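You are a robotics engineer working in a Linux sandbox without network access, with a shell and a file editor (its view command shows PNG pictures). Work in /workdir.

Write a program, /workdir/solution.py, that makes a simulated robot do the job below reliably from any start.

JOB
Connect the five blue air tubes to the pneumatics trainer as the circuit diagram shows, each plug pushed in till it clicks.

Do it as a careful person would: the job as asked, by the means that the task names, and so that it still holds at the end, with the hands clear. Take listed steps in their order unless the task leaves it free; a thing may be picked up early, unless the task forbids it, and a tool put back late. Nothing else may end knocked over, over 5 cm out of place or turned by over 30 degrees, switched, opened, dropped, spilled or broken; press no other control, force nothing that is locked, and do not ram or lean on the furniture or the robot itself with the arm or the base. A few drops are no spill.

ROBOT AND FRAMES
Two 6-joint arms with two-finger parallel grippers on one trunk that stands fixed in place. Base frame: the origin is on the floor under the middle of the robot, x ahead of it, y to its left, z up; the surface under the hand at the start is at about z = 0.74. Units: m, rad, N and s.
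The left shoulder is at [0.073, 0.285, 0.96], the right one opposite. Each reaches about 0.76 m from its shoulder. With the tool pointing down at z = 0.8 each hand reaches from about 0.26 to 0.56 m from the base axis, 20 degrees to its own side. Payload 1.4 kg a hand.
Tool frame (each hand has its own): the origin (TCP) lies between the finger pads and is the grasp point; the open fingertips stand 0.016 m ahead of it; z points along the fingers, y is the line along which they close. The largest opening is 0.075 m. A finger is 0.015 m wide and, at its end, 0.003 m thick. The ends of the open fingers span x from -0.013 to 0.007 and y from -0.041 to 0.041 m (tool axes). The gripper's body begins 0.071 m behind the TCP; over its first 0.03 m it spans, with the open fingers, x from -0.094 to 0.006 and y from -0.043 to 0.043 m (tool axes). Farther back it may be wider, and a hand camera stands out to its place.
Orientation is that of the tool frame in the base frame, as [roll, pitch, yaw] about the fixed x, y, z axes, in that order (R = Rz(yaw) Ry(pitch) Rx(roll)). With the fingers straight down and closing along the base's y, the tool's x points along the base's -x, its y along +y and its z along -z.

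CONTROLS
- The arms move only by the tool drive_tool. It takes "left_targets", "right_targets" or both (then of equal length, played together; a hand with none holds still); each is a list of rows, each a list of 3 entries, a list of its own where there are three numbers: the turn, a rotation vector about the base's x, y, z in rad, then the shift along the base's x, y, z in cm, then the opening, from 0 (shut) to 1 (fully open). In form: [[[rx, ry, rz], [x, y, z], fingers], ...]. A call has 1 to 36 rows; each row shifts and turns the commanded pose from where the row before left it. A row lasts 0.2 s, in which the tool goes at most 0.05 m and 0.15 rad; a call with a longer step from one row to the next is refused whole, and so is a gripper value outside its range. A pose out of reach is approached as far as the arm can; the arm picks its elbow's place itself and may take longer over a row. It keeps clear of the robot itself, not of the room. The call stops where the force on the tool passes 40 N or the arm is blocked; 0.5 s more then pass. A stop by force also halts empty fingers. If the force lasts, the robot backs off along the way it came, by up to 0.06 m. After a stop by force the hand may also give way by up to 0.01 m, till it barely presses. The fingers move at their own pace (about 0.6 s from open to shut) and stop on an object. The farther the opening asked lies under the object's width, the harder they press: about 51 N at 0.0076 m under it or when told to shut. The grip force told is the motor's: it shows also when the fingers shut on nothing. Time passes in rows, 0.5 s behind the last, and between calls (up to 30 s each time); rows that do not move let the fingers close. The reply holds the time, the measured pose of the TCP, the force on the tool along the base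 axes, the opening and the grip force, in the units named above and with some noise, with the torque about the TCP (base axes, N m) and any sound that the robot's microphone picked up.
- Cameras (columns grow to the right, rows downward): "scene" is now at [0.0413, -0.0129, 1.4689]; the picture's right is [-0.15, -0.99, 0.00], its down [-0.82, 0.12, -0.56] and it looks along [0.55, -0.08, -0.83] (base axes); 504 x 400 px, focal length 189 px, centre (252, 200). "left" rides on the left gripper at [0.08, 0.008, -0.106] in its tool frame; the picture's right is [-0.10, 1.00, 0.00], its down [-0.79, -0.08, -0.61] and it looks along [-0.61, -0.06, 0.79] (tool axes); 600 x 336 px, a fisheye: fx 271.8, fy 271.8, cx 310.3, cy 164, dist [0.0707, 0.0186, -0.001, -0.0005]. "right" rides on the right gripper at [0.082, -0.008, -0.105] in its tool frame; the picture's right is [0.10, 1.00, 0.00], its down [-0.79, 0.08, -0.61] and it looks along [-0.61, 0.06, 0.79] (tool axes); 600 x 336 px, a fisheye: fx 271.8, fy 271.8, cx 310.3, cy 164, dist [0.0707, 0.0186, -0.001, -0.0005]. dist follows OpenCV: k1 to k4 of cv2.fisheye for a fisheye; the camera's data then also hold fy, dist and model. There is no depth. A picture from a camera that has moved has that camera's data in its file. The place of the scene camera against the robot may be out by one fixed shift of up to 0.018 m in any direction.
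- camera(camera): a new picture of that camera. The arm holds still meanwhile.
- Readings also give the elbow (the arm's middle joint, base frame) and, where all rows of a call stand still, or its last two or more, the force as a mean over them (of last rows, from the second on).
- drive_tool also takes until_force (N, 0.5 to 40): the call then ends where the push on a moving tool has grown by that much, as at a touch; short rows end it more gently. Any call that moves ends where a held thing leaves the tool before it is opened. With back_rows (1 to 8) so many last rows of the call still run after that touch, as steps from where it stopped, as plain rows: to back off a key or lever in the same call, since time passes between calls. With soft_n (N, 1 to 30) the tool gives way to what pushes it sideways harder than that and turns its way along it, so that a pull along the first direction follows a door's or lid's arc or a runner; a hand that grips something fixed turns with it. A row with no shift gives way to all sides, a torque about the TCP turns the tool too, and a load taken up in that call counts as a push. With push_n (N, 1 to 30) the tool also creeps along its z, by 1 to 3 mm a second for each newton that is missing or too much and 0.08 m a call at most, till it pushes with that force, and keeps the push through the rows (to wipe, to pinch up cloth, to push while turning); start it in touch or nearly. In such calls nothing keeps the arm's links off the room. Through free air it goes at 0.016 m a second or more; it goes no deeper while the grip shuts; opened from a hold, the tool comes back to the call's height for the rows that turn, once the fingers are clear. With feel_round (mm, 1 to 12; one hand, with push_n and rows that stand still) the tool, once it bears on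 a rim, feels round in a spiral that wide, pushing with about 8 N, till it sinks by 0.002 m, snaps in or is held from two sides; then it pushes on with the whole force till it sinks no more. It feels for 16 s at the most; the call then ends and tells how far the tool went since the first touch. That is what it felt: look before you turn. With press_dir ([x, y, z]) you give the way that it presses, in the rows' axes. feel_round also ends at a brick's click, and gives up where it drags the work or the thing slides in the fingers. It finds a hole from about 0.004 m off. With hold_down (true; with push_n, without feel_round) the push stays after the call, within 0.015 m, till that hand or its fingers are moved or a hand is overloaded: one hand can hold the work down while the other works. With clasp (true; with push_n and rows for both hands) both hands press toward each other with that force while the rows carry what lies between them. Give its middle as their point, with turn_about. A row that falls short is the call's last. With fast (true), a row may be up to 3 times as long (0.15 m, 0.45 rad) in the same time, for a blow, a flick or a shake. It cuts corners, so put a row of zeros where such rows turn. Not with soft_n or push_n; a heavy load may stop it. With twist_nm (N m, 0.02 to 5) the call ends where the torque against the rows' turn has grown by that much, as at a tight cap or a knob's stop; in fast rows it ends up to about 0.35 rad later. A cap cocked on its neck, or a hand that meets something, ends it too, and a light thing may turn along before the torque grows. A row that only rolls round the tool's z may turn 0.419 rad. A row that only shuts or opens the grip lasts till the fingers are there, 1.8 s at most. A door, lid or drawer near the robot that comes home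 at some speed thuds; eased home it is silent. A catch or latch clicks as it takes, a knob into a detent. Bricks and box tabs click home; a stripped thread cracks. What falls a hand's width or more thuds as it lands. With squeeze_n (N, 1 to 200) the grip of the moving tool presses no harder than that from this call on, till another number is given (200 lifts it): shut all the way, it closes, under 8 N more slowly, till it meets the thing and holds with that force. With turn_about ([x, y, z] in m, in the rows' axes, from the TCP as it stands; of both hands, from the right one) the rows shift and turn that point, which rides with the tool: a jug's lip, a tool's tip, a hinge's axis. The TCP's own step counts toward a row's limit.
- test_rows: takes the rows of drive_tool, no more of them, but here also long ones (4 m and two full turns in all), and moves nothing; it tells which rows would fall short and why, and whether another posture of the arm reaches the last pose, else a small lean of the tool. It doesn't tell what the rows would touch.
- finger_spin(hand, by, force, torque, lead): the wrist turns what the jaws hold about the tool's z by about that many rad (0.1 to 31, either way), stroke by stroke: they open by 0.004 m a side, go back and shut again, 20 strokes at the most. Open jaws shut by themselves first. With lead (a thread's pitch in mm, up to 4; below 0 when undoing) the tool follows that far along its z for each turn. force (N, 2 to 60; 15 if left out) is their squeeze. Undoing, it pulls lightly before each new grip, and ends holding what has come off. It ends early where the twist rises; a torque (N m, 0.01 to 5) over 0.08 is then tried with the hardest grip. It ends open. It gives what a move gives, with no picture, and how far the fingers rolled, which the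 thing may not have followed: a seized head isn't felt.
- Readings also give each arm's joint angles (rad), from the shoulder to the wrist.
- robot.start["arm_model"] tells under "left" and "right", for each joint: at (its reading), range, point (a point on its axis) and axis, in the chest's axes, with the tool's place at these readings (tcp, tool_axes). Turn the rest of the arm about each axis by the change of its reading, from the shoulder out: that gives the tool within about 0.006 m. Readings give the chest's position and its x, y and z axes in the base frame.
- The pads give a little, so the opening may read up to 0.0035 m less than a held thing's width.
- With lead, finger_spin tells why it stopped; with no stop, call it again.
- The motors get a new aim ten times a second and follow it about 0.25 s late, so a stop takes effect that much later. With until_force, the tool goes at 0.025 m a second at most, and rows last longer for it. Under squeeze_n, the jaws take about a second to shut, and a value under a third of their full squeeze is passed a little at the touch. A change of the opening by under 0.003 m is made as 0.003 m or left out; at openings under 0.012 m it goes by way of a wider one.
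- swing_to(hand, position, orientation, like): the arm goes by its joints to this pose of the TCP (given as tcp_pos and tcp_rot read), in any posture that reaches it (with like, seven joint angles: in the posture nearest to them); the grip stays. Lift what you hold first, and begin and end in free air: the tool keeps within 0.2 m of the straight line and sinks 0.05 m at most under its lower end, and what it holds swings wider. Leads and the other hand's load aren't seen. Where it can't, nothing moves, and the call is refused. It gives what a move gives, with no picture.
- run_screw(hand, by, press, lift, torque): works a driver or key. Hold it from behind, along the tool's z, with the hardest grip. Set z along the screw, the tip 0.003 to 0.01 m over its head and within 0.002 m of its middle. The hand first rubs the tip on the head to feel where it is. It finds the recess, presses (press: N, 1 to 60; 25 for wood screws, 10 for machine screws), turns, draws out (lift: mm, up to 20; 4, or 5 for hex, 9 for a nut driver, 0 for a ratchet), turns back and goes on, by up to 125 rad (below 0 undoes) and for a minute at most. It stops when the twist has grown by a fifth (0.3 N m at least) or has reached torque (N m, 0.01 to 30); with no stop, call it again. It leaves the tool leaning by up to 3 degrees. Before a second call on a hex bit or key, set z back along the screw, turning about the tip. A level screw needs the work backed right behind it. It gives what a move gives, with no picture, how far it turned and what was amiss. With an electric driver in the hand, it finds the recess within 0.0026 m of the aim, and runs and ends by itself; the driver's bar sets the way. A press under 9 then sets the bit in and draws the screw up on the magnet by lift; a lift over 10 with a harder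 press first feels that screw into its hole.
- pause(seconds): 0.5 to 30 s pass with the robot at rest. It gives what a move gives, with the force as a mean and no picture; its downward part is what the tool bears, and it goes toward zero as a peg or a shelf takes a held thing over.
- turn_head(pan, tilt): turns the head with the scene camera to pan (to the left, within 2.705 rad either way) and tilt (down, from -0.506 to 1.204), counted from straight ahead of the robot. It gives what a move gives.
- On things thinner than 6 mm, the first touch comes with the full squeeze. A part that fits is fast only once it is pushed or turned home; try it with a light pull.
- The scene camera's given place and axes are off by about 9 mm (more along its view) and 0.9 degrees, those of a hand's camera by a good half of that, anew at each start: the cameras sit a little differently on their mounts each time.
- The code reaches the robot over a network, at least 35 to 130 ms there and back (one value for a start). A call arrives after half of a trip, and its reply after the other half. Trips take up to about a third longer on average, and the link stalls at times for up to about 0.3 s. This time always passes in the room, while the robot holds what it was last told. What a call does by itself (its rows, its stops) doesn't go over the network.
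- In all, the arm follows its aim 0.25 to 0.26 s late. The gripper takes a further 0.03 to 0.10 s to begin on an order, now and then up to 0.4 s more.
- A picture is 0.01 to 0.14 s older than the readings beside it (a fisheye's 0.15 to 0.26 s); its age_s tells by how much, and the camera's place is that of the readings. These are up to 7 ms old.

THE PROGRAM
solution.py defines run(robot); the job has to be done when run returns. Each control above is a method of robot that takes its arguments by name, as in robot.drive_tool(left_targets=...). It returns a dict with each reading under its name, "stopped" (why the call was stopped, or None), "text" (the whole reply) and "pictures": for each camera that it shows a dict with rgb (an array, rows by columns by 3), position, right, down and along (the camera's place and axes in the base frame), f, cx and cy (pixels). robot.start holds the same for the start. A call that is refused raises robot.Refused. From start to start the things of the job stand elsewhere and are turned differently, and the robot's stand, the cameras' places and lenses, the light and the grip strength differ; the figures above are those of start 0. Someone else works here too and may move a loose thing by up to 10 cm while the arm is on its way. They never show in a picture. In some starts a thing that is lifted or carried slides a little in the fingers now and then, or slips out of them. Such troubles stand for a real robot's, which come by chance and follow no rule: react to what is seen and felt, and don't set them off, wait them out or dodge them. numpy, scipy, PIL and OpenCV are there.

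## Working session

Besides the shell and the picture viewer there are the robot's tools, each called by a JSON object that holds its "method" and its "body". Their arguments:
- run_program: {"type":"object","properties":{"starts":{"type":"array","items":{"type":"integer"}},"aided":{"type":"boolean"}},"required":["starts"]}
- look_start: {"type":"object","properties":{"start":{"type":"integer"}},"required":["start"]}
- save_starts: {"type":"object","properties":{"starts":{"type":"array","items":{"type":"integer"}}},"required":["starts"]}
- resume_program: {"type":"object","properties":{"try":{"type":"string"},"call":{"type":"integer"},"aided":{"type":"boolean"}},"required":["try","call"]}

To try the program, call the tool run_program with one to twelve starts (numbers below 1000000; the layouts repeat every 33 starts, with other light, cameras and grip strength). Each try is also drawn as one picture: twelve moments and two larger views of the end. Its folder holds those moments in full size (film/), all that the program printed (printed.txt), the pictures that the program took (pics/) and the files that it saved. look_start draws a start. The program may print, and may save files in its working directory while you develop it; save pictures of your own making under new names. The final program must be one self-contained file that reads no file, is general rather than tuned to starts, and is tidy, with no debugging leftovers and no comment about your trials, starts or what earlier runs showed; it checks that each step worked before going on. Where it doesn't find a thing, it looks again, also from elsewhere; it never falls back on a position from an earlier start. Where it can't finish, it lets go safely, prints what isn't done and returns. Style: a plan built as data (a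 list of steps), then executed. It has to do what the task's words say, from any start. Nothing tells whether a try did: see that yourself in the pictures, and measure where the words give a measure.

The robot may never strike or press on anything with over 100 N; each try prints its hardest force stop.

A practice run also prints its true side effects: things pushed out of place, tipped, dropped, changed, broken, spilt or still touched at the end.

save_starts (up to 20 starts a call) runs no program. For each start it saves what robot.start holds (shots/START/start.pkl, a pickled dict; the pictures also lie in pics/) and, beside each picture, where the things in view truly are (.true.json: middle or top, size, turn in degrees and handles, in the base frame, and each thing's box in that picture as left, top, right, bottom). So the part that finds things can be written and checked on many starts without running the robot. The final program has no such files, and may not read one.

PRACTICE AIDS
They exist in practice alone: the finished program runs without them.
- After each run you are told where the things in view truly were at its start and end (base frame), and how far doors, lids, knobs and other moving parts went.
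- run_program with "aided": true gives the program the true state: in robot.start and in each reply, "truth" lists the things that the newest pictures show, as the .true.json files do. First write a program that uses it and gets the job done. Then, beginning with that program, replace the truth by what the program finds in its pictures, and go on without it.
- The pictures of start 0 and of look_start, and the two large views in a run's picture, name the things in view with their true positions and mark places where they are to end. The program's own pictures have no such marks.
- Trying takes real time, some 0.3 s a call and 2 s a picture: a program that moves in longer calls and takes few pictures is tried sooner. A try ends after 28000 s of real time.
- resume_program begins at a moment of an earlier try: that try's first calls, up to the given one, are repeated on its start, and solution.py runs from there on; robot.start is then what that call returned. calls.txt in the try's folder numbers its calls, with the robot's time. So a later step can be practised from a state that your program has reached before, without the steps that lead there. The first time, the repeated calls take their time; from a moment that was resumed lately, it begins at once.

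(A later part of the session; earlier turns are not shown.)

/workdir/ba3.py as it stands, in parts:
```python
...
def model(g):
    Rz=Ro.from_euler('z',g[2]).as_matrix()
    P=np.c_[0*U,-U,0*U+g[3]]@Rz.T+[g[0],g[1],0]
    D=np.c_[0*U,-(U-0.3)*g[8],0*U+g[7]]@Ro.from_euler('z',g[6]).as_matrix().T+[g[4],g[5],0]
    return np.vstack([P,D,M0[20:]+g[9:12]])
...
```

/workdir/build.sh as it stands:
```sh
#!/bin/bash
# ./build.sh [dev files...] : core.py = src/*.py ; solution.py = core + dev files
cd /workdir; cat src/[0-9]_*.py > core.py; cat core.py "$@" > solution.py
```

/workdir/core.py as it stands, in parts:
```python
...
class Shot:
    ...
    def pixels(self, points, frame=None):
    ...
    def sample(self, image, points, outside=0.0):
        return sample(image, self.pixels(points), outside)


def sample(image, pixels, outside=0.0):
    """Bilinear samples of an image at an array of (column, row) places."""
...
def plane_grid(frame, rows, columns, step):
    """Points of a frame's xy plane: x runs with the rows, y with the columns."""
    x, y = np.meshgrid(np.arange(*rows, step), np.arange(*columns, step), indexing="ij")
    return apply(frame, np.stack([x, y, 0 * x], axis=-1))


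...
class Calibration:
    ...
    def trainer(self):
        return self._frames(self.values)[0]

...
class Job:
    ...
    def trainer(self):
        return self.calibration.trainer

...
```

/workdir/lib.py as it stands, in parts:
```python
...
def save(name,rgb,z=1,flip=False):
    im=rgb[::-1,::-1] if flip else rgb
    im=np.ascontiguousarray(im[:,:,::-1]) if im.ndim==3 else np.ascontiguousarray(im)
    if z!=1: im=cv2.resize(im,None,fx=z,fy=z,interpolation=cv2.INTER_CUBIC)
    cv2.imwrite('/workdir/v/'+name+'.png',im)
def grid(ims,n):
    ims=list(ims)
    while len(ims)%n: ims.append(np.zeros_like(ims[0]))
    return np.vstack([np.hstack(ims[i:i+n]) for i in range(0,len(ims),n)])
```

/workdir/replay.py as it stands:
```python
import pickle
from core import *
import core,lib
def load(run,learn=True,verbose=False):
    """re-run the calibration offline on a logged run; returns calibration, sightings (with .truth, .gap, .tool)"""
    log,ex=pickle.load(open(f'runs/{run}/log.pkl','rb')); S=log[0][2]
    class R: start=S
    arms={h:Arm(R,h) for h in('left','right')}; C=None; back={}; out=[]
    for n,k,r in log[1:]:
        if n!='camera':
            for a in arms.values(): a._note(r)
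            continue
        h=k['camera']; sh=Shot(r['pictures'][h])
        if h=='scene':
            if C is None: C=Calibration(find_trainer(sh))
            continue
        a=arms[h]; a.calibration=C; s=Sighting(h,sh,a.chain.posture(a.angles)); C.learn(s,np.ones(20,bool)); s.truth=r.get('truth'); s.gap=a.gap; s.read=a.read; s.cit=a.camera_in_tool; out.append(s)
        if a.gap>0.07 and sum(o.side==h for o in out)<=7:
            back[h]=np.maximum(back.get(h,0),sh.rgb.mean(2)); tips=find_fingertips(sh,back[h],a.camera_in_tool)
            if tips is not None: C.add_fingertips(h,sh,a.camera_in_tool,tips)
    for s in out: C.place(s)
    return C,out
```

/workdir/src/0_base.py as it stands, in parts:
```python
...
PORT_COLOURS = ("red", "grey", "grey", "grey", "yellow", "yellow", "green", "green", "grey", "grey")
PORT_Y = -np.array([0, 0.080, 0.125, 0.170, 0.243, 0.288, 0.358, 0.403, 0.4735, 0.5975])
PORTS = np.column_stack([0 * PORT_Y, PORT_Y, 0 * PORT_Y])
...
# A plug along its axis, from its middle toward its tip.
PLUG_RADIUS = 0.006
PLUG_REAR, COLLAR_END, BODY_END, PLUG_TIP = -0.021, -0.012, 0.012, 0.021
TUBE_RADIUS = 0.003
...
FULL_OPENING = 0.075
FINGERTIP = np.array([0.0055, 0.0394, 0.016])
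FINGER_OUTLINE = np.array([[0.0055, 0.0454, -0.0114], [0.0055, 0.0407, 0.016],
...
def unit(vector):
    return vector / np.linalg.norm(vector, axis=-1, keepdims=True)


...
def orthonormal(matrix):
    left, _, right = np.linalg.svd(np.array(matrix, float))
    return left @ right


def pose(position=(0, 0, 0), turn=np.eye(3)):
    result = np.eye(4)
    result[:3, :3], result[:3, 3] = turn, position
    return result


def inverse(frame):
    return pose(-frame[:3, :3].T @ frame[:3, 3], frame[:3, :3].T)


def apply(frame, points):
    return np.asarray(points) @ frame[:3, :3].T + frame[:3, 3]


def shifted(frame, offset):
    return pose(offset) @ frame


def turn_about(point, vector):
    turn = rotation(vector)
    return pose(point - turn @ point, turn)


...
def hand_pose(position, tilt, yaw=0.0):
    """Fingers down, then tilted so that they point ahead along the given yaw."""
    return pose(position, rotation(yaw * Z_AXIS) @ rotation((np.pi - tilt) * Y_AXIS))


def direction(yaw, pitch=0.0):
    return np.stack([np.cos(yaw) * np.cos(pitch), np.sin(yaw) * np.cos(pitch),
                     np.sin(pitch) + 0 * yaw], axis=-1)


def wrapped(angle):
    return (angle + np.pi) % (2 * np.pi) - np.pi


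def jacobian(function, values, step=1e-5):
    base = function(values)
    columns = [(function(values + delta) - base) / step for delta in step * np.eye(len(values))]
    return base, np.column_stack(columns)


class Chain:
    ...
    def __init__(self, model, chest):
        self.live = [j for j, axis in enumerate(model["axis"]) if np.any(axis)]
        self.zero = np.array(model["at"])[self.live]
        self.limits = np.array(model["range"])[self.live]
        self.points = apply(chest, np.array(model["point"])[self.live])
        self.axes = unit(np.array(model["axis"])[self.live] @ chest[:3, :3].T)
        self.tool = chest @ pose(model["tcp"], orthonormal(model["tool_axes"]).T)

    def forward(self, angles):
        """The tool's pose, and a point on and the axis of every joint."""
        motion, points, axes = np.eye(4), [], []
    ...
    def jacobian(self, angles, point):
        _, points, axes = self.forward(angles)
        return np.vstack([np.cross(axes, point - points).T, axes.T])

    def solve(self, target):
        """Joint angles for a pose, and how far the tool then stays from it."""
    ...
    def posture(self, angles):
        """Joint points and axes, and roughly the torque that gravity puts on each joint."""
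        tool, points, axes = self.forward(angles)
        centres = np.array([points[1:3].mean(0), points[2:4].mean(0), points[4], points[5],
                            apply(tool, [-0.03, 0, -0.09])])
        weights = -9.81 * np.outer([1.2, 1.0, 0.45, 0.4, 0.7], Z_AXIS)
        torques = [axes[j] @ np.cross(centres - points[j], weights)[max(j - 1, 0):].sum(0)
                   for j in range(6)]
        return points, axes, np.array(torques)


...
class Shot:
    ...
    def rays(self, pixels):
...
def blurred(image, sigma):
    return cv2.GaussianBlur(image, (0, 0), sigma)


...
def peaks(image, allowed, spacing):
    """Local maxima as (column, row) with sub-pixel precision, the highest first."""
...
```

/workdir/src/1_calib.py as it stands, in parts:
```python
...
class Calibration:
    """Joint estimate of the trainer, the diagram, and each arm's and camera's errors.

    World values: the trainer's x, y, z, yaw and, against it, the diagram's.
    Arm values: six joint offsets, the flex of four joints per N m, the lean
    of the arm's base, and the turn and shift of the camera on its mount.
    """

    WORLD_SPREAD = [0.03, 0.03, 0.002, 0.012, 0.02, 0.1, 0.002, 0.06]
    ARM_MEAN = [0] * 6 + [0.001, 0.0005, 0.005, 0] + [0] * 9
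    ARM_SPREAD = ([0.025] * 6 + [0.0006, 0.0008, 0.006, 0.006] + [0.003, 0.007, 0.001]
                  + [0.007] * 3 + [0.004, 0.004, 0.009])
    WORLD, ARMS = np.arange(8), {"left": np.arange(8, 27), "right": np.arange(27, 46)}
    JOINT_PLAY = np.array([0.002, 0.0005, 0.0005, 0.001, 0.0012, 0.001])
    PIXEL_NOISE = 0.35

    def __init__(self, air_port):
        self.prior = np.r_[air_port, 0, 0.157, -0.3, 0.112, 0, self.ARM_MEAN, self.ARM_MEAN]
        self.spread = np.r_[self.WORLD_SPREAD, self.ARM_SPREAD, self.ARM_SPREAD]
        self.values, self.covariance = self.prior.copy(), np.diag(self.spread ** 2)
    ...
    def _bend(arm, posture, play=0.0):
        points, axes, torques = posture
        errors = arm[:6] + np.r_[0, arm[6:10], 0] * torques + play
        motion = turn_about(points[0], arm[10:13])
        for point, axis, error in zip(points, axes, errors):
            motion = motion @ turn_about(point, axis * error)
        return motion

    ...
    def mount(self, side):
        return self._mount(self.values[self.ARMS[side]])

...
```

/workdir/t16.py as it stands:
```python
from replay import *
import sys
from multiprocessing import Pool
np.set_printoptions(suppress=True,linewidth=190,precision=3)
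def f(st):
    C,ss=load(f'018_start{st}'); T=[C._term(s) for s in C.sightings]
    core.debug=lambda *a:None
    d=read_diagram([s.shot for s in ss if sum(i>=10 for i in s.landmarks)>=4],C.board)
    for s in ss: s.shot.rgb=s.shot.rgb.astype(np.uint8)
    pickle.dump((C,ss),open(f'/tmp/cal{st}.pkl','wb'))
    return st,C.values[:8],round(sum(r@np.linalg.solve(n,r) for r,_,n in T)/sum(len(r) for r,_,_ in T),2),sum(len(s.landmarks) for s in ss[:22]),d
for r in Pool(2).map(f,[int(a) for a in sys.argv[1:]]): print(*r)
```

```bash
cd /workdir; python - <<'E'
import re
s=open('src/0_base.py').read()
s=s.replace('''        self.tool = chest @ pose(model["tcp"], orthonormal(model["tool_axes"]).T)
''','''        self.tool = chest @ pose(model["tcp"], orthonormal(model["tool_axes"]).T)
        usual = hand_pose([0.4, 0.3 * np.sign(self.points[0, 1]), 0.85], 0.0)
        self.usual_levers = self.jacobian(self.solve(usual)[0], usual[:3, 3])[:3]
''')
s=s.replace('''        """Joint points and axes, and roughly the torque that gravity puts on each joint."""''','''        """What the error model needs: joint points, axes, gravity torques, usual levers."""''')
s=s.replace("return points, axes, np.array(torques)","return points, axes, np.array(torques), self.usual_levers")
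s=s.replace("PORT_Y = -np.array([0, 0.080, 0.125, 0.170, 0.243, 0.288, 0.358, 0.403, 0.4735, 0.5975])","PORT_Y = -np.array([0, 0.080, 0.125, 0.170, 0.2427, 0.2877, 0.3577, 0.4027, 0.4732, 0.5972])")
s=s.replace("FINGERTIP = np.array([0.0055, 0.0394, 0.016])","FINGERTIP = np.array([0.005, 0.0398, 0.016])")
open('src/0_base.py','w').write(s)
s=open('src/1_calib.py').read()
s=s.replace('''        points, axes, torques = posture
''','''        points, axes, torques, usual_levers = posture
''')
s=s.replace("motion = turn_about(points[0], arm[10:13])","motion = shifted(turn_about(points[0], arm[10:13]), -usual_levers @ arm[:6])")
s=s.replace('''    ARM_MEAN = [0] * 6 + [0.001, 0.0005, 0.005, 0] + [0] * 9
    ARM_SPREAD = ([0.025] * 6 + [0.0006, 0.0008, 0.006, 0.006] + [0.003, 0.007, 0.001]
                  + [0.007] * 3 + [0.004, 0.004, 0.009])''','''    ARM_MEAN = [0] * 6 + [0.0008, 0.00043, 0.005, 0] + [0] * 9
    ARM_SPREAD = ([0.009, 0.007, 0.008, 0.05, 0.025, 0.045] + [0.0004, 0.0004, 0.0015, 0.0015]
                  + [0.003, 0.004, 0.001] + [0.007] * 3 + [0.004, 0.004, 0.008])''')
s=s.replace('''    of the arm's base, and the turn and shift of the camera on its mount.
''','''    of the arm's base, and the turn and shift of the camera on its mount.
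    At a usual working pose the joint offsets turn the tool without shifting it.
''')
open('src/1_calib.py','w').write(s)
E
./build.sh; time python t16.py 0 5 6 9 11 12 15 18 24 25 30 31; python - <<'E'
import pickle,sys
sys.path.insert(0,'/workdir')
C,ss=pickle.load(open('/tmp/cal0.pkl','rb'))
print(len(ss)); print(ss[8].truth[:4])
E
```

```text
0 [ 0.539  0.205  0.782 -0.004  0.171 -0.294  0.112 -0.056] 0.52 227 [(0, 1), (2, 6), (3, 4), (5, 8), (7, 9)]
5 [ 0.538  0.305  0.782 -0.001  0.176 -0.329  0.112  0.015] 0.46 228 [(0, 1), (2, 6), (3, 4), (5, 8), (7, 9)]
6 [ 0.538  0.354  0.782 -0.003  0.17  -0.307  0.113 -0.052] 0.45 212 [(0, 1), (2, 6), (3, 4), (5, 8), (7, 9)]
9 [ 0.538  0.254  0.783 -0.003  0.175 -0.244  0.113 -0.016] 0.48 224 [(0, 1), (2, 6), (3, 4), (5, 8), (7, 9)]
11 [ 0.538  0.305  0.782  0.     0.172 -0.31   0.112 -0.065] 0.47 210 [(0, 1), (2, 6), (3, 4), (5, 8), (7, 9)]
12 [ 0.538  0.305  0.782 -0.     0.166 -0.417  0.112  0.031] 0.4 201 [(0, 1), (2, 6), (3, 4), (5, 8), (7, 9)]
15 [ 0.537  0.304  0.783  0.001  0.162 -0.324  0.113  0.031] 0.49 240 [(0, 1), (2, 6), (3, 4), (5, 8), (7, 9)]
18 [ 0.538  0.304  0.783 -0.002  0.177 -0.367  0.113  0.008] 0.48 219 [(0, 1), (2, 6), (3, 4), (5, 8), (7, 9)]
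24 [ 0.537  0.305  0.782  0.002  0.156 -0.293  0.112  0.001] 0.31 228 [(0, 1), (2, 6), (3, 4), (5, 8), (7, 9)]
25 [ 0.537  0.355  0.782  0.002  0.163 -0.368  0.111 -0.022] 0.37 235 [(0, 1), (2, 6), (3, 4), (5, 8), (7, 9)]
30 [ 0.538  0.305  0.783 -0.001  0.159 -0.433  0.113 -0.033] 0.38 219 [(0, 1), (2, 6), (3, 4), (5, 8), (7, 9)]
31 [ 0.538  0.254  0.783 -0.003  0.158 -0.269  0.112  0.026] 0.39 227 [(0, 1), (2, 6), (3, 4), (5, 8), (7, 9)]
22
[{'name': 'blue air tube', 'centre': [0.329, 0.242, 0.744], 'corners': [[0.413, 0.194, 0.746], [0.42, 0.278, 0.746], [0.273, 0.275, 0.743], [0.268, 0.218, 0.743]], 'top_z': 0.746}, {'name': 'tube plug', 'centre': [0.438, 0.276, 0.746], 'size': [0.012, 0.012, 0.042], 'yaw': -94.0, 'tilt': 90, 'foot_top_z': [0.74, 0.752]}, {'name': 'tube plug', 'centre': [0.432, 0.193, 0.746], 'size': [0.012, 0.012, 0.042], 'yaw': -94.0, 'tilt': 90, 'foot_top_z': [0.74, 0.752]}, {'name': 'blue air tube', 'centre': [0.337, 0.069, 0.745], 'corners': [[0.394, -0.008, 0.748], [0.436, 0.067, 0.746], [0.299, 0.122, 0.743], [0.27, 0.072, 0.744]], 'top_z': 0.749}]
real	0m29.574s
user	0m53.546s
sys	0m3.765s
```

```bash
cd /workdir; cat > t19.py <<'E'
from core import *
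import pickle,lib,sys
ims=[]
for st,k in ((0,7),(6,8),(11,18),(25,19)):
    C,ss=pickle.load(open(f'/tmp/cal{st}.pkl','rb'))
    ims.append(ss[k].shot.rgb[::-1,::-1])
lib.save('a',lib.grid(ims,2),1.6)
E
python t19.py
```

```text
(no output)
```

View /workdir/v/a.png

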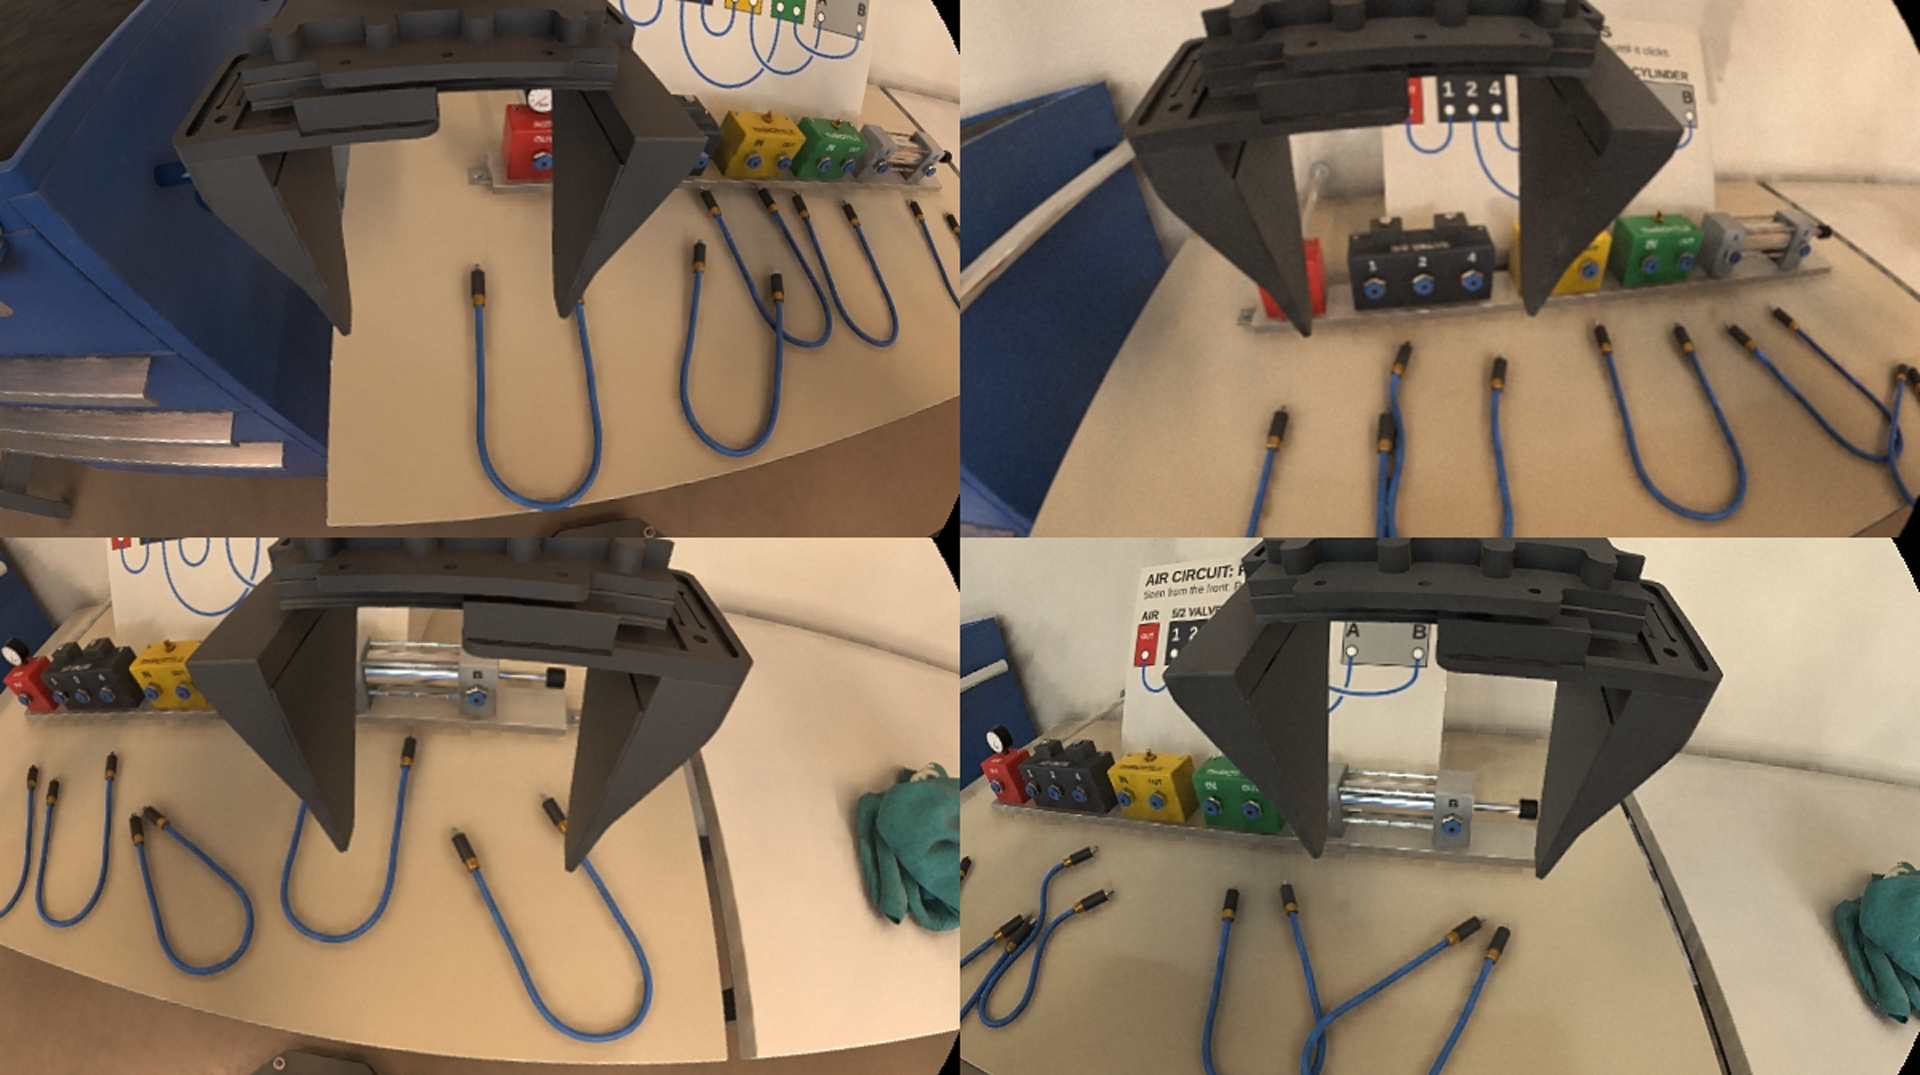

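```bash
cd /workdir; ls runs runs/008_start1/pics runs/009_start1/pics runs/013_start1/pics; cat > t20.py <<'E'
import lib,glob,cv2,numpy as np
ims=[]
for f in sorted(glob.glob('runs/009_start1/pics/*left.png'))[:6]:
    im=cv2.imread(f)[::-1,::-1,::-1]; ims.append(im[90:290,190:390])
lib.save('a',lib.grid(ims,3),3)
E
python t20.py
```

```text
runs:
002_start1
005_start1
006_start1
007_start1
007_start28
008_start1
009_start1
010_start1
011_start1
012_start1
013_start1
014_start1
014_start28
014_start7
015_start1
016_start1
017_start19
017_start4
018_start0
018_start11
018_start12
018_start15
018_start18
018_start24
018_start25
018_start30
018_start31
018_start5
018_start6
018_start9

runs/008_start1/pics:
000_left.json
000_left.png
000_right.json
000_right.png
000_scene.json
000_scene.png
004_scene.json
004_scene.png
007_left.json
007_left.png
009_left.json
009_left.png
010_right.json
010_right.png
013_left.json
013_left.png
015_left.json
015_left.png
016_right.json
016_right.png
018_left.json
018_left.png
020_left.json
020_left.png
023_left.json
023_left.png
025_left.json
025_left.png
026_right.json
026_right.png
028_left.json
028_left.png
030_left.json
030_left.png
032_left.json
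032_left.png
035_left.json
035_left.png
037_left.json
037_left.png
039_left.json
039_left.png
041_left.json
041_left.png
043_left.json
043_left.png
046_left.json
046_left.png
047_right.json
047_right.png
052_left.json
052_left.png
053_right.json
053_right.png
054_scene.json
054_scene.png

runs/009_start1/pics:
000_left.json
000_left.png
000_right.json
000_right.png
000_scene.json
000_scene.png
004_scene.json
004_scene.png
012_left.json
012_left.png
013_right.json
013_right.png
022_left.json
022_left.png
023_right.json
023_right.png
155_left.json
155_left.png
156_right.json
156_right.png
161_left.json
161_left.png
162_right.json
162_right.png
163_scene.json
163_scene.png

runs/013_start1/pics:
018_left.json
018_left.png
020_left.json
020_left.png
022_left.json
022_left.png
024_left.json
024_left.png
027_left.json
027_left.png
028_left.json
028_left.png
029_right.json
029_right.png
033_left.json
033_left.png
034_right.json
034_right.png
035_scene.json
035_scene.png
```

View /workdir/v/a.png

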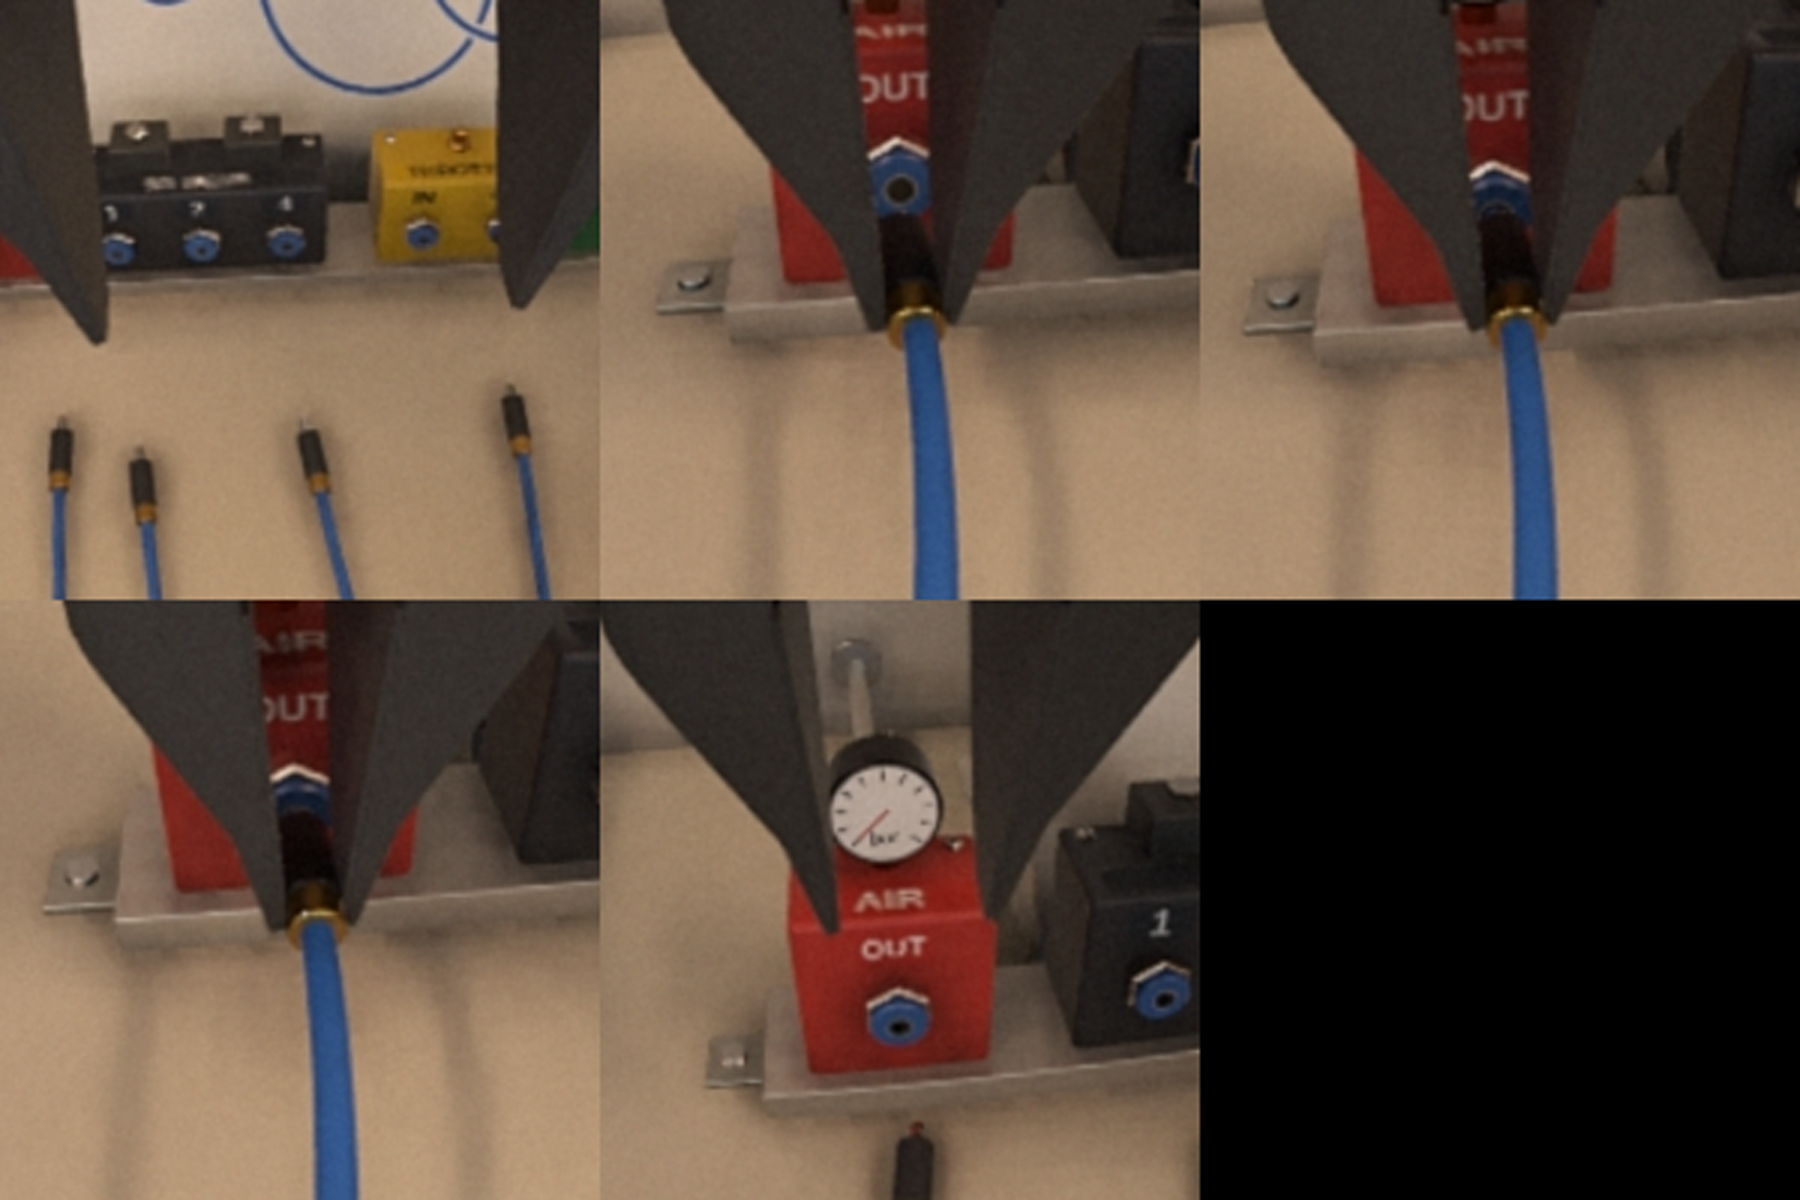

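```bash
cd /workdir; cat > t21.py <<'E'
from core import *
import pickle,lib,sys
ims=[]
for st,k in ((0,7),(5,8),(6,8),(9,9),(11,18),(12,18),(15,9),(18,20),(24,8),(25,9),(30,19),(31,20)):
    C,ss=pickle.load(open(f'/tmp/cal{st}.pkl','rb')); s=ss[k]; sh=s.shot; rgb=sh.rgb.astype(np.float32)
    pts=plane_grid(C.trainer@pose([0,0,-0.045]),(-0.25,-0.03),(-0.6,0),0.01); v=sh.sample(rgb,pts,np.nan).reshape(-1,3); v=v[np.isfinite(v[:,0])]; T=np.median(v,0)
    P=[t for t in s.truth if t['name']=='tube plug']; cam=sh.frame[:3,3]
    t=min(P,key=lambda t:np.linalg.norm(sh.pixels(np.array(t['centre']))-[310,80]))
    u=sh.pixels(np.array(t['centre'])).round().astype(int); u=np.clip(u,24,[575,311])
    w=rgb[u[1]-24:u[1]+24,u[0]-24:u[0]+24][::-1,::-1]; n=w/T
    ch=(n[...,0]-n[...,2])/(n.sum(-1)/3+0.1)
    row=[w,np.dstack([np.clip(128+128*ch,0,255)]*3),np.dstack([np.clip(200*n.max(-1),0,255)]*3)]
    ims.append(np.hstack(row).astype(np.uint8)); print(st,T,np.percentile(ch,[0.5,50,99.7]).round(2),np.percentile(n.max(-1),[1,50]).round(2))
lib.save('a',lib.grid(ims,3),4)
E
python t21.py
```

```text
0 [156.42773 126.81055  94.59375] [-0.92 -0.01  0.63] [0.31 1.17]
5 [177.1875 147.8584 112.    ] [-0.92  0.01  0.62] [0.32 1.08]
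6 [154.73486 124.03125  93.62549] [-0.99 -0.02  0.58] [0.31 1.08]
9 [161.79492  140.0625   106.112305] [-0.95  0.    0.6 ] [0.3  1.01]
11 [160.28125 130.7627   95.98242] [-0.86  0.03  0.76] [0.35 1.21]
12 [161.9541  140.52832 105.88281] [-0.89 -0.    0.58] [0.39 1.17]
15 [128.19922 112.56445  91.78418] [-1.    0.04  0.88] [0.3  1.05]
18 [142.83984 117.125    90.52344] [-1.05  0.02  0.75] [0.25 0.89]
24 [176.20605 146.21045 109.40625] [-0.94  0.03  0.65] [0.31 1.1 ]
25 [134.53955 111.25391  85.16016] [-0.95  0.    0.72] [0.3  1.11]
30 [159.      128.8125  100.96875] [-0.93  0.02  0.69] [0.36 1.1 ]
31 [164.39453 135.14062 105.20703] [-0.85 -0.    0.6 ] [0.34 1.06]
```

View /workdir/v/a.png

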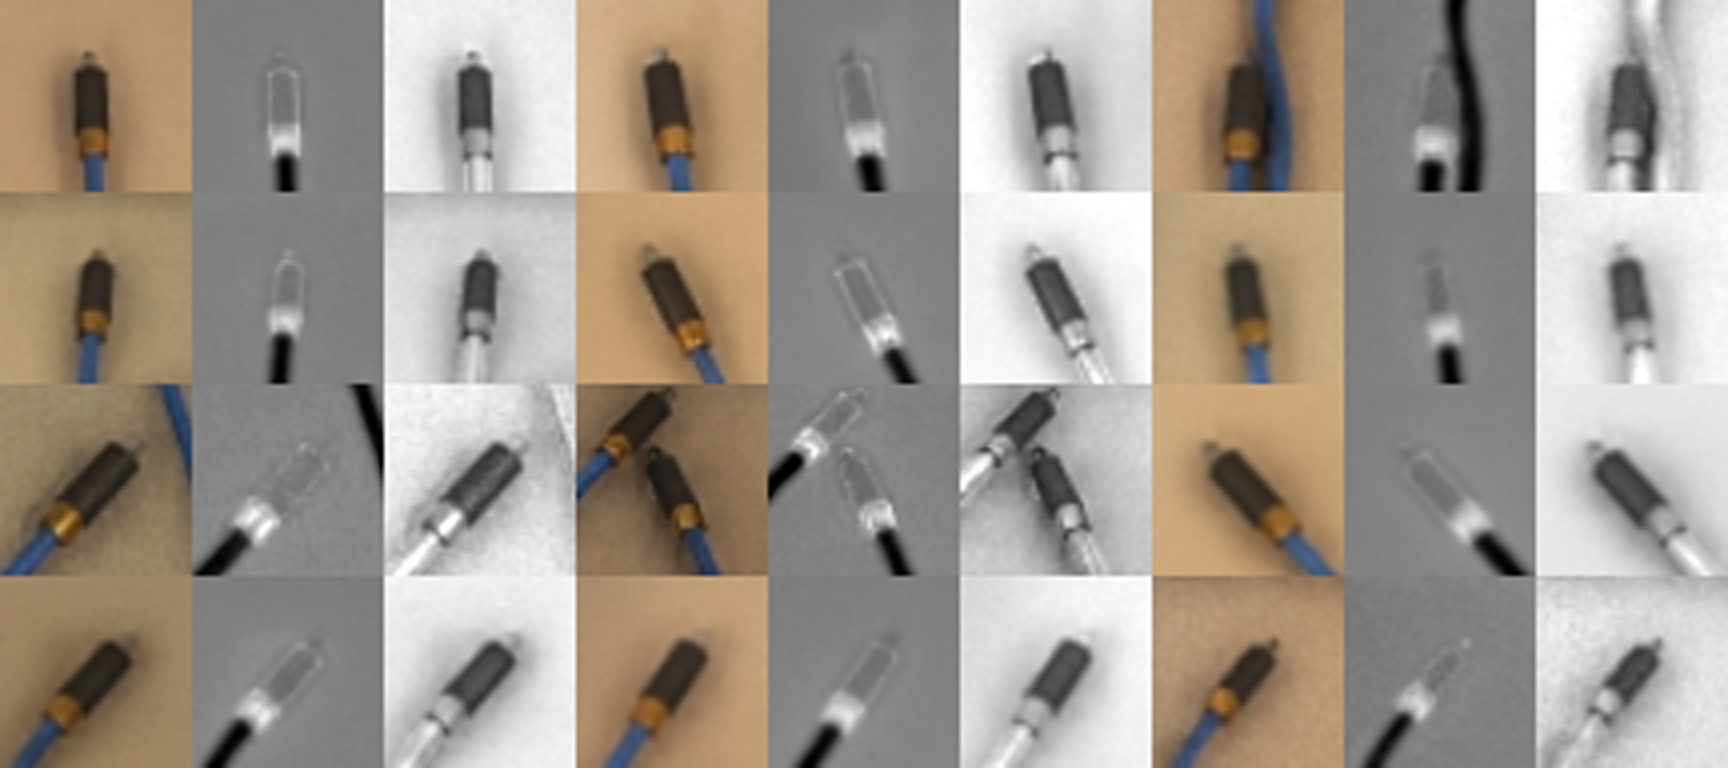

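```bash
cd /workdir; cat > src/2_plugs.py <<'E'
# ---------------------------------------------------------------- plugs and tubes

DARK, BRASS, BLUE, SEEN = range(4)


def gripper_mask(shot, camera_in_tool, gap):
    """Which pixels the hand's own fingers and body leave free."""
    finger = np.array([[0.006, 0, 0.016], [-0.005, 0, 0.016], [-0.024, 0, -0.01], [-0.046, 0, -0.035],
                       [-0.046, 0, -0.07], [0.006, 0, -0.07], [0.006, 0.003, 0.016],
                       [0.006, 0.006, -0.01], [0.006, 0.025, -0.06], [0.006, 0.025, -0.07]])
    body = list(itertools.product([0.006], np.linspace(-0.062, 0.062, 9), [-0.054, -0.12]))
    hidden = np.zeros(shot.rgb.shape[:2], np.uint8)
    for part in ((finger + [0, gap / 2, 0]) * [1, -1, 1], finger + [0, gap / 2, 0], body):
        cv2.fillConvexPoly(hidden, cv2.convexHull(np.int32(shot.pixels(part, camera_in_tool))), 1)
    return cv2.dilate(hidden, np.ones((7, 7), np.uint8)) == 0


def colour_layers(shot, table, free):
    """How dark, brassy and blue each pixel is against the table, and whether it is seen."""
    probes = plane_grid(table, (-0.28, -0.02), (-0.7, 0.1), 0.01)
    usable = shot.sample(free.astype(np.float32), probes) > 0.99
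    ratio = shot.rgb / np.median(shot.sample(shot.rgb, probes[usable]), 0)
    warmth = (ratio[..., 0] - ratio[..., 2]) / (ratio.mean(-1) + 0.1)
    light = ratio.max(-1)
    around = cv2.morphologyEx(blurred(light, 1.5), cv2.MORPH_CLOSE, np.ones((41, 41), np.uint8))
    dark = (0.85 - light / np.clip(around, 0.55, 1.3)) / 0.5
    layers = np.dstack([dark, (warmth - 0.08) / 0.5, (-warmth - 0.08) / 0.75, free])
    return np.clip(layers, 0, 1).astype(np.float32)


def plug_edges():
    """Spots on a plug's colour edges.

    Columns: place along the axis, radius, angle from the side that faces the
    camera, the edge's outward direction (sideways, forward), colour inside.
    """
    def sides(places, radius, colour):
        return [(place, radius, side * np.pi / 2, side, 0, colour) for place in places for side in (-1, 1)]

    def arc(place, radius, forward, colour, angles=(-0.7, -0.25, 0.25, 0.7)):
        return [(place, radius, angle, 0, forward, colour) for angle in angles]

    return np.array(sides(np.linspace(-0.009, 0.009, 4), PLUG_RADIUS, DARK)
                    + arc(BODY_END, PLUG_RADIUS, 1, DARK) + arc(COLLAR_END, PLUG_RADIUS, -1, DARK)
                    + sides((-0.015, -0.019), COLLAR_RADIUS, BRASS)
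                    + arc(COLLAR_END, COLLAR_RADIUS, 1, BRASS)
                    + arc(PLUG_REAR, TUBE_RADIUS, -1, BRASS, (-0.4, 0.4))
                    + sides((-0.026, -0.031, -0.036), TUBE_RADIUS, BLUE)
                    + arc(PLUG_REAR, TUBE_RADIUS, 1, BLUE, (-0.4, 0.4)))


PLUG_EDGES = plug_edges()


def edge_contrasts(shot, centres, axes, reach):
    """Contrast and visibility of each edge spot for plugs at the given places.

    The colour is sampled `reach` pixels to either side of the edge.
    """
    place, radius, angle, sideways, forward, colour = PLUG_EDGES.T
    sight = centres - shot.frame[:3, 3]
    width = np.minimum(reach * np.linalg.norm(sight, axis=1) / shot.focal[0], 0.003)
    across = unit(np.cross(axes, sight))
    basis = np.stack([axes, np.cross(axes, across), across, unit(np.cross(sight, across))], axis=1)
    spots = np.column_stack([place, radius * np.cos(angle), radius * np.sin(angle), 0 * place])
    normals = np.column_stack([0 * place, 0 * place, sideways, forward])
    spots, normals = centres[:, None] + spots @ basis, width[:, None, None] * (normals @ basis)
    inner, outer = shot.sample(shot.layers, np.array([spots - normals, spots + normals]))
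    seen = inner[..., SEEN] * outer[..., SEEN]
    return (inner - outer)[:, np.arange(len(colour)), colour.astype(int)] * seen, seen


def plug_scores(shots, candidates, reach):
    """How well plugs (x, y, z, yaw, pitch) match in each of their three colours."""
    axes = direction(candidates[:, 3], candidates[:, 4])
    contrast, seen = np.sum([edge_contrasts(shot, candidates[:, :3], axes, reach) for shot in shots], 0)
    groups = np.eye(3)[PLUG_EDGES[:, 5].astype(int)]
    return contrast @ groups / np.maximum(seen @ groups, groups.sum(0))


def best_near(merit, start, spread, rounds=9, count=150):
    """Cross-entropy search; `merit` gets candidates and how far the search has come."""
    random = np.random.default_rng(0)
    mean, covariance = np.array(start, float), np.diag(np.square(spread))
    for stage in np.linspace(0, 1, rounds):
        candidates = np.vstack([mean, random.multivariate_normal(mean, covariance, count)])
        elite = candidates[np.argsort(-merit(candidates, stage))[:count // 8]]
        covariance = 0.2 * covariance + 0.8 * (elite - mean).T @ (elite - mean) / len(elite)
        mean = elite.mean(0)
    return mean


@dataclass(eq=False)
class Plug:
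    centre: np.ndarray
    yaw: float
    pitch: float
    score: float = 0.0

    @property
    def axis(self):
        return direction(self.yaw, self.pitch)

    def at(self, places):
        return self.centre + np.multiply.outer(places, self.axis)


def fit_plug(shots, plug, table_z):
    """The plug's place refined by the pictures; lying flat on the table is a little preferred."""
    def merit(candidates, stage):
        lowest = candidates[:, 2] - 0.012 * abs(np.sin(candidates[:, 4])) - table_z - PLUG_RADIUS
        return (plug_scores(shots, candidates, 2.6 - 1.4 * stage) @ [0.5, 0.3, 0.2]
                - 3 * abs(lowest) - 0.05 * abs(candidates[:, 4]))

    best = best_near(merit, np.r_[plug.centre, plug.yaw, plug.pitch], [0.003, 0.003, 0.003, 0.12, 0.12])
    return Plug(best[:3], wrapped(best[3]), best[4], plug_scores(shots, best[None], 1.8).min())


def find_plugs(shots, table):
    """All plugs on or a little over the table, found by their brass collars."""
    table_z, guesses = table[2, 3], []
    heights, yaws = (grid.ravel() for grid in np.meshgrid(
        table_z + np.array([0.006, 0.011, 0.017, 0.024, 0.032, 0.042]), np.radians(np.arange(0, 360, 12))))
    for shot in shots:
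        brass, blue = (blurred(shot.layers[..., colour] * shot.layers[..., SEEN], 2) for colour in (BRASS, BLUE))
        near_blue = cv2.dilate(blue, np.ones((25, 25), np.uint8)) > 0.25
        for ray in shot.rays(peaks(brass - blurred(brass, 6), (brass > 0.2) & near_blue, 9)[:40]):
            origin = shot.frame[:3, 3]
            collars = origin + np.outer((heights + 0.003 - origin[2]) / min(ray[2], -0.05), ray)
            if not -0.42 < apply(inverse(table), collars[0])[0] < 0.08:
                continue
            candidates = np.column_stack([collars + 0.017 * direction(yaws) - [0, 0, 0.003], yaws, 0 * yaws])
            scores = plug_scores(shots, candidates, 3.0)
            scores = scores.min(1) + scores.mean(1)
            best = candidates[scores.argmax()]
            guesses.append(Plug(best[:3], best[3], 0.0, scores.max()))
    plugs = []

    def is_new(plug):
        return all(np.linalg.norm(plug.at(-0.016) - other.at(-0.016)) > 0.008 for other in plugs)

    for guess in sorted(guesses, key=lambda plug: -plug.score):
        if guess.score > 0.25 and is_new(guess):
            plug = fit_plug(shots, guess, table_z)
            if plug.score > 0.2 and is_new(plug):
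                plugs.append(plug)
    return plugs


E
sed -i 's/^PLUG_RADIUS = 0.006/PLUG_RADIUS, COLLAR_RADIUS = 0.006, 0.0055/' src/0_base.py; ./build.sh
cat > t22.py <<'E'
from core import *
import pickle,lib,sys,time
from multiprocessing import Pool
np.set_printoptions(suppress=True,linewidth=190,precision=1)
def prep(st):
    C,ss=pickle.load(open(f'/tmp/cal{st}.pkl','rb')); table=C.trainer@pose([0,0,-0.042])
    for s in ss:
        s.shot.rgb=s.shot.rgb.astype(np.float32); s.shot.layers=colour_layers(s.shot,table,gripper_mask(s.shot,s.cit,s.gap))
    return C,ss,table
def f(st):
    C,ss,table=prep(st); out=[]
    T={tuple(np.round(t['centre'],2)):t for s in ss for t in s.truth if t['name']=='tube plug'}; T=list(T.values()); TC=np.array([t['centre'] for t in T])
    for side in('left','right'):
        v=[s.shot for s in ss if s.side==side][7:]; t0=time.time(); P=find_plugs(v,table); dt=time.time()-t0
        E=[];bad=[]
        for p in P:
            i=np.linalg.norm(TC-p.centre,axis=1).argmin(); e=p.centre-TC[i]
            if np.linalg.norm(e)>0.01: bad.append((p.centre.round(3).tolist(),round(p.score,2))); continue
            E.append(np.r_[e*1e3,(np.degrees(p.yaw)-T[i]['yaw']-90+90)%180-90,np.degrees(p.pitch),p.score*100,TC[i][1]*100])
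        E=np.array(E); own=E[E[:,6]*(1 if side=='left' else -1)>-8]
        out.append(f"{st} {side} n={len(E)}/{len(T)} t={dt:.1f} med {np.median(own,0)[:6]} sd {own.std(0)[:5]} minscore {own[:,5].min():.0f} bad {bad}")
    return '\n'.join(out)
if __name__=='__main__':
    for r in Pool(2).map(f,[int(a) for a in sys.argv[1:]]): print(r)
E
OMP_NUM_THREADS=1 python t22.py 0 5 6 9 11 12 15 18 24 25 30 31
```

```text
0 left n=10/10 t=0.7 med [-1.6  0.7 -2.6 -0.2 -1.  65.9] sd [0.2 0.6 0.3 1.  2. ] minscore 55 bad [([0.4, -0.004, 0.756], np.float64(0.39)), ([0.505, -0.107, 0.752], np.float64(0.31))]
0 right n=10/10 t=0.8 med [-2.3 -0.2 -3.5 -0.5 -0.8 64.9] sd [0.6 0.9 1.4 0.9 1.4] minscore 53 bad [([0.499, -0.009, 0.766], np.float64(0.26))]
5 left n=10/10 t=0.8 med [-1.6  0.5 -3.  -0.2 -0.8 67.8] sd [0.8 1.  0.5 0.5 1.6] minscore 65 bad [([0.566, -0.019, 0.778], np.float64(0.26)), ([0.466, -0.03, 0.766], np.float64(0.35)), ([0.348, -0.114, 0.774], np.float64(0.28))]
5 right n=10/10 t=0.7 med [-2.5  0.8 -2.1  0.3 -0.6 70.5] sd [0.8 0.3 0.6 0.2 2.1] minscore 64 bad [([0.446, 0.008, 0.758], np.float64(0.4))]
6 left n=10/10 t=0.8 med [-3.7 -0.4 -2.1 -0.  -0.6 60.6] sd [0.6 0.4 0.8 0.8 0.6] minscore 58 bad [([0.562, 0.033, 0.779], np.float64(0.33)), ([0.46, -0.005, 0.753], np.float64(0.25))]
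6 right n=10/10 t=0.8 med [-2.7 -0.6 -4.  -0.4 -1.2 66.4] sd [0.7 0.6 0.7 0.3 0.8] minscore 55 bad [([0.453, -0.035, 0.764], np.float64(0.28))]
9 left n=10/10 t=0.8 med [-2.2 -0.1 -1.9 -0.1 -0.4 67.8] sd [0.6 0.3 0.4 0.5 0.6] minscore 63 bad [([0.48, -0.396, 0.749], np.float64(0.4)), ([0.431, -0.121, 0.777], np.float64(0.21))]
9 right n=10/10 t=0.8 med [-2.  -0.4 -2.3  0.1 -0.8 65.3] sd [0.5 0.6 0.5 0.2 0.5] minscore 59 bad [([0.438, -0.185, 0.767], np.float64(0.32)), ([0.554, 0.042, 0.785], np.float64(0.23)), ([0.567, 0.056, 0.779], np.float64(0.2))]
11 left n=10/10 t=0.6 med [-3.5 -0.6 -1.3 -0.4 -1.5 64.9] sd [0.2 0.3 0.4 0.5 1. ] minscore 53 bad [([0.56, -0.016, 0.782], np.float64(0.25))]
11 right n=10/10 t=0.5 med [-2.7 -0.9 -2.4 -0.  -0.7 68.2] sd [0.6 0.2 0.8 0.4 0.4] minscore 62 bad [([0.452, 0.077, 0.765], np.float64(0.35))]
12 left n=10/10 t=0.7 med [-2.5 -0.1 -3.2  0.1 -1.2 59.5] sd [0.6 0.3 0.4 0.9 0.9] minscore 55 bad [([0.554, -0.011, 0.784], np.float64(0.3))]
12 right n=10/10 t=0.5 med [-3.  -1.  -2.3 -0.3 -1.7 64.6] sd [0.5 0.5 0.7 0.5 0.7] minscore 52 bad [([0.473, -0.008, 0.778], np.float64(0.24))]
15 left n=10/10 t=0.7 med [-2.8 -0.4 -1.7  0.1 -0.7 67.5] sd [0.5 0.2 0.4 0.6 1.4] minscore 51 bad [([0.56, -0.016, 0.783], np.float64(0.33)), ([0.487, 0.015, 0.766], np.float64(0.25))]
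15 right n=10/10 t=0.7 med [-1.5 -1.1 -2.2 -0.2 -1.  68.1] sd [0.4 0.4 0.7 0.7 1.4] minscore 55 bad [([0.391, 0.293, 0.77], np.float64(0.45)), ([0.487, -0.031, 0.766], np.float64(0.29)), ([0.473, 0.045, 0.766], np.float64(0.4))]
18 left n=9/10 t=1.2 med [-2.8  0.1 -1.6  0.2 -0.3 61.7] sd [0.2 0.2 0.3 0.3 0.3] minscore 46 bad [([0.413, -0.353, 0.749], np.float64(0.47)), ([0.427, 0.019, 0.757], np.float64(0.27))]
18 right n=10/10 t=1.1 med [-3.1 -0.7 -1.9 -0.3 -0.7 62.7] sd [0.6 0.4 0.5 1.1 1.8] minscore 51 bad [([0.417, 0.053, 0.77], np.float64(0.29))]
24 left n=11/10 t=0.7 med [-3.3  0.  -1.8  0.1 -0.5 58.4] sd [1.  1.1 0.9 5.6 1.3] minscore 20 bad [([0.558, -0.012, 0.783], np.float64(0.29))]
24 right n=10/10 t=0.6 med [-2.1 -0.4 -2.4  0.1 -0.7 63.9] sd [0.3 0.7 0.7 0.5 1. ] minscore 20 bad [([0.358, 0.312, 0.752], np.float64(0.68)), ([0.413, 0.022, 0.761], np.float64(0.31)), ([0.385, 0.189, 0.776], np.float64(0.22))]
25 left n=10/10 t=1.2 med [-3.  -0.1 -1.8  0.3 -1.2 66.8] sd [0.3 0.4 0.5 1.3 0.3] minscore 58 bad []
25 right n=10/10 t=1.2 med [-1.9 -0.7 -2.2 -0.2 -0.6 68. ] sd [0.4 0.3 0.4 0.5 0.5] minscore 64 bad [([0.381, 0.369, 0.755], np.float64(0.64))]
30 left n=10/10 t=1.3 med [-2.   0.4 -2.1  0.1 -0.9 64.6] sd [0.6 0.3 0.3 0.5 2.7] minscore 58 bad [([0.441, -0.092, 0.764], np.float64(0.27)), ([0.404, -0.137, 0.78], np.float64(0.21))]
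30 right n=9/10 t=1.1 med [-1.6 -0.1 -2.4 -0.  -0.6 68.3] sd [0.6 0.2 0.5 0.1 0.7] minscore 59 bad []
31 left n=10/10 t=0.8 med [-2.1 -0.6 -1.8 -0.  -1.8 60.4] sd [0.5 0.3 0.5 0.9 1.7] minscore 55 bad [([0.469, -0.01, 0.753], np.float64(0.45)), ([0.466, -0.251, 0.756], np.float64(0.22))]
31 right n=10/10 t=0.8 med [-2.  -0.4 -2.3  0.6 -0.7 64.6] sd [0.5 0.5 0.5 0.6 1.9] minscore 58 bad [([0.552, 0.041, 0.79], np.float64(0.26)), ([0.459, -0.041, 0.768], np.float64(0.25))]
numpy/_core/fromnumeric.py:3860: RuntimeWarning: Mean of empty slice.
  return _methods._mean(a, axis=axis, dtype=dtype,
numpy/_core/_methods.py:136: RuntimeWarning: invalid value encountered in divide
  ret = um.true_divide(
numpy/_core/fromnumeric.py:3860: RuntimeWarning: Mean of empty slice.
  return _methods._mean(a, axis=axis, dtype=dtype,
numpy/_core/_methods.py:136: RuntimeWarning: invalid value encountered in divide
  ret = um.true_divide(
/workdir/core.py:598: RuntimeWarning: divide by zero encountered in divide
  ratio = shot.rgb / np.median(shot.sample(shot.rgb, probes[usable]), 0)
/workdir/core.py:598: RuntimeWarning: invalid value encountered in divide
  ratio = shot.rgb / np.median(shot.sample(shot.rgb, probes[usable]), 0)
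/workdir/core.py:599: RuntimeWarning: invalid value encountered in subtract
  warmth = (ratio[..., 0] - ratio[..., 2]) / (ratio.mean(-1) + 0.1)
```

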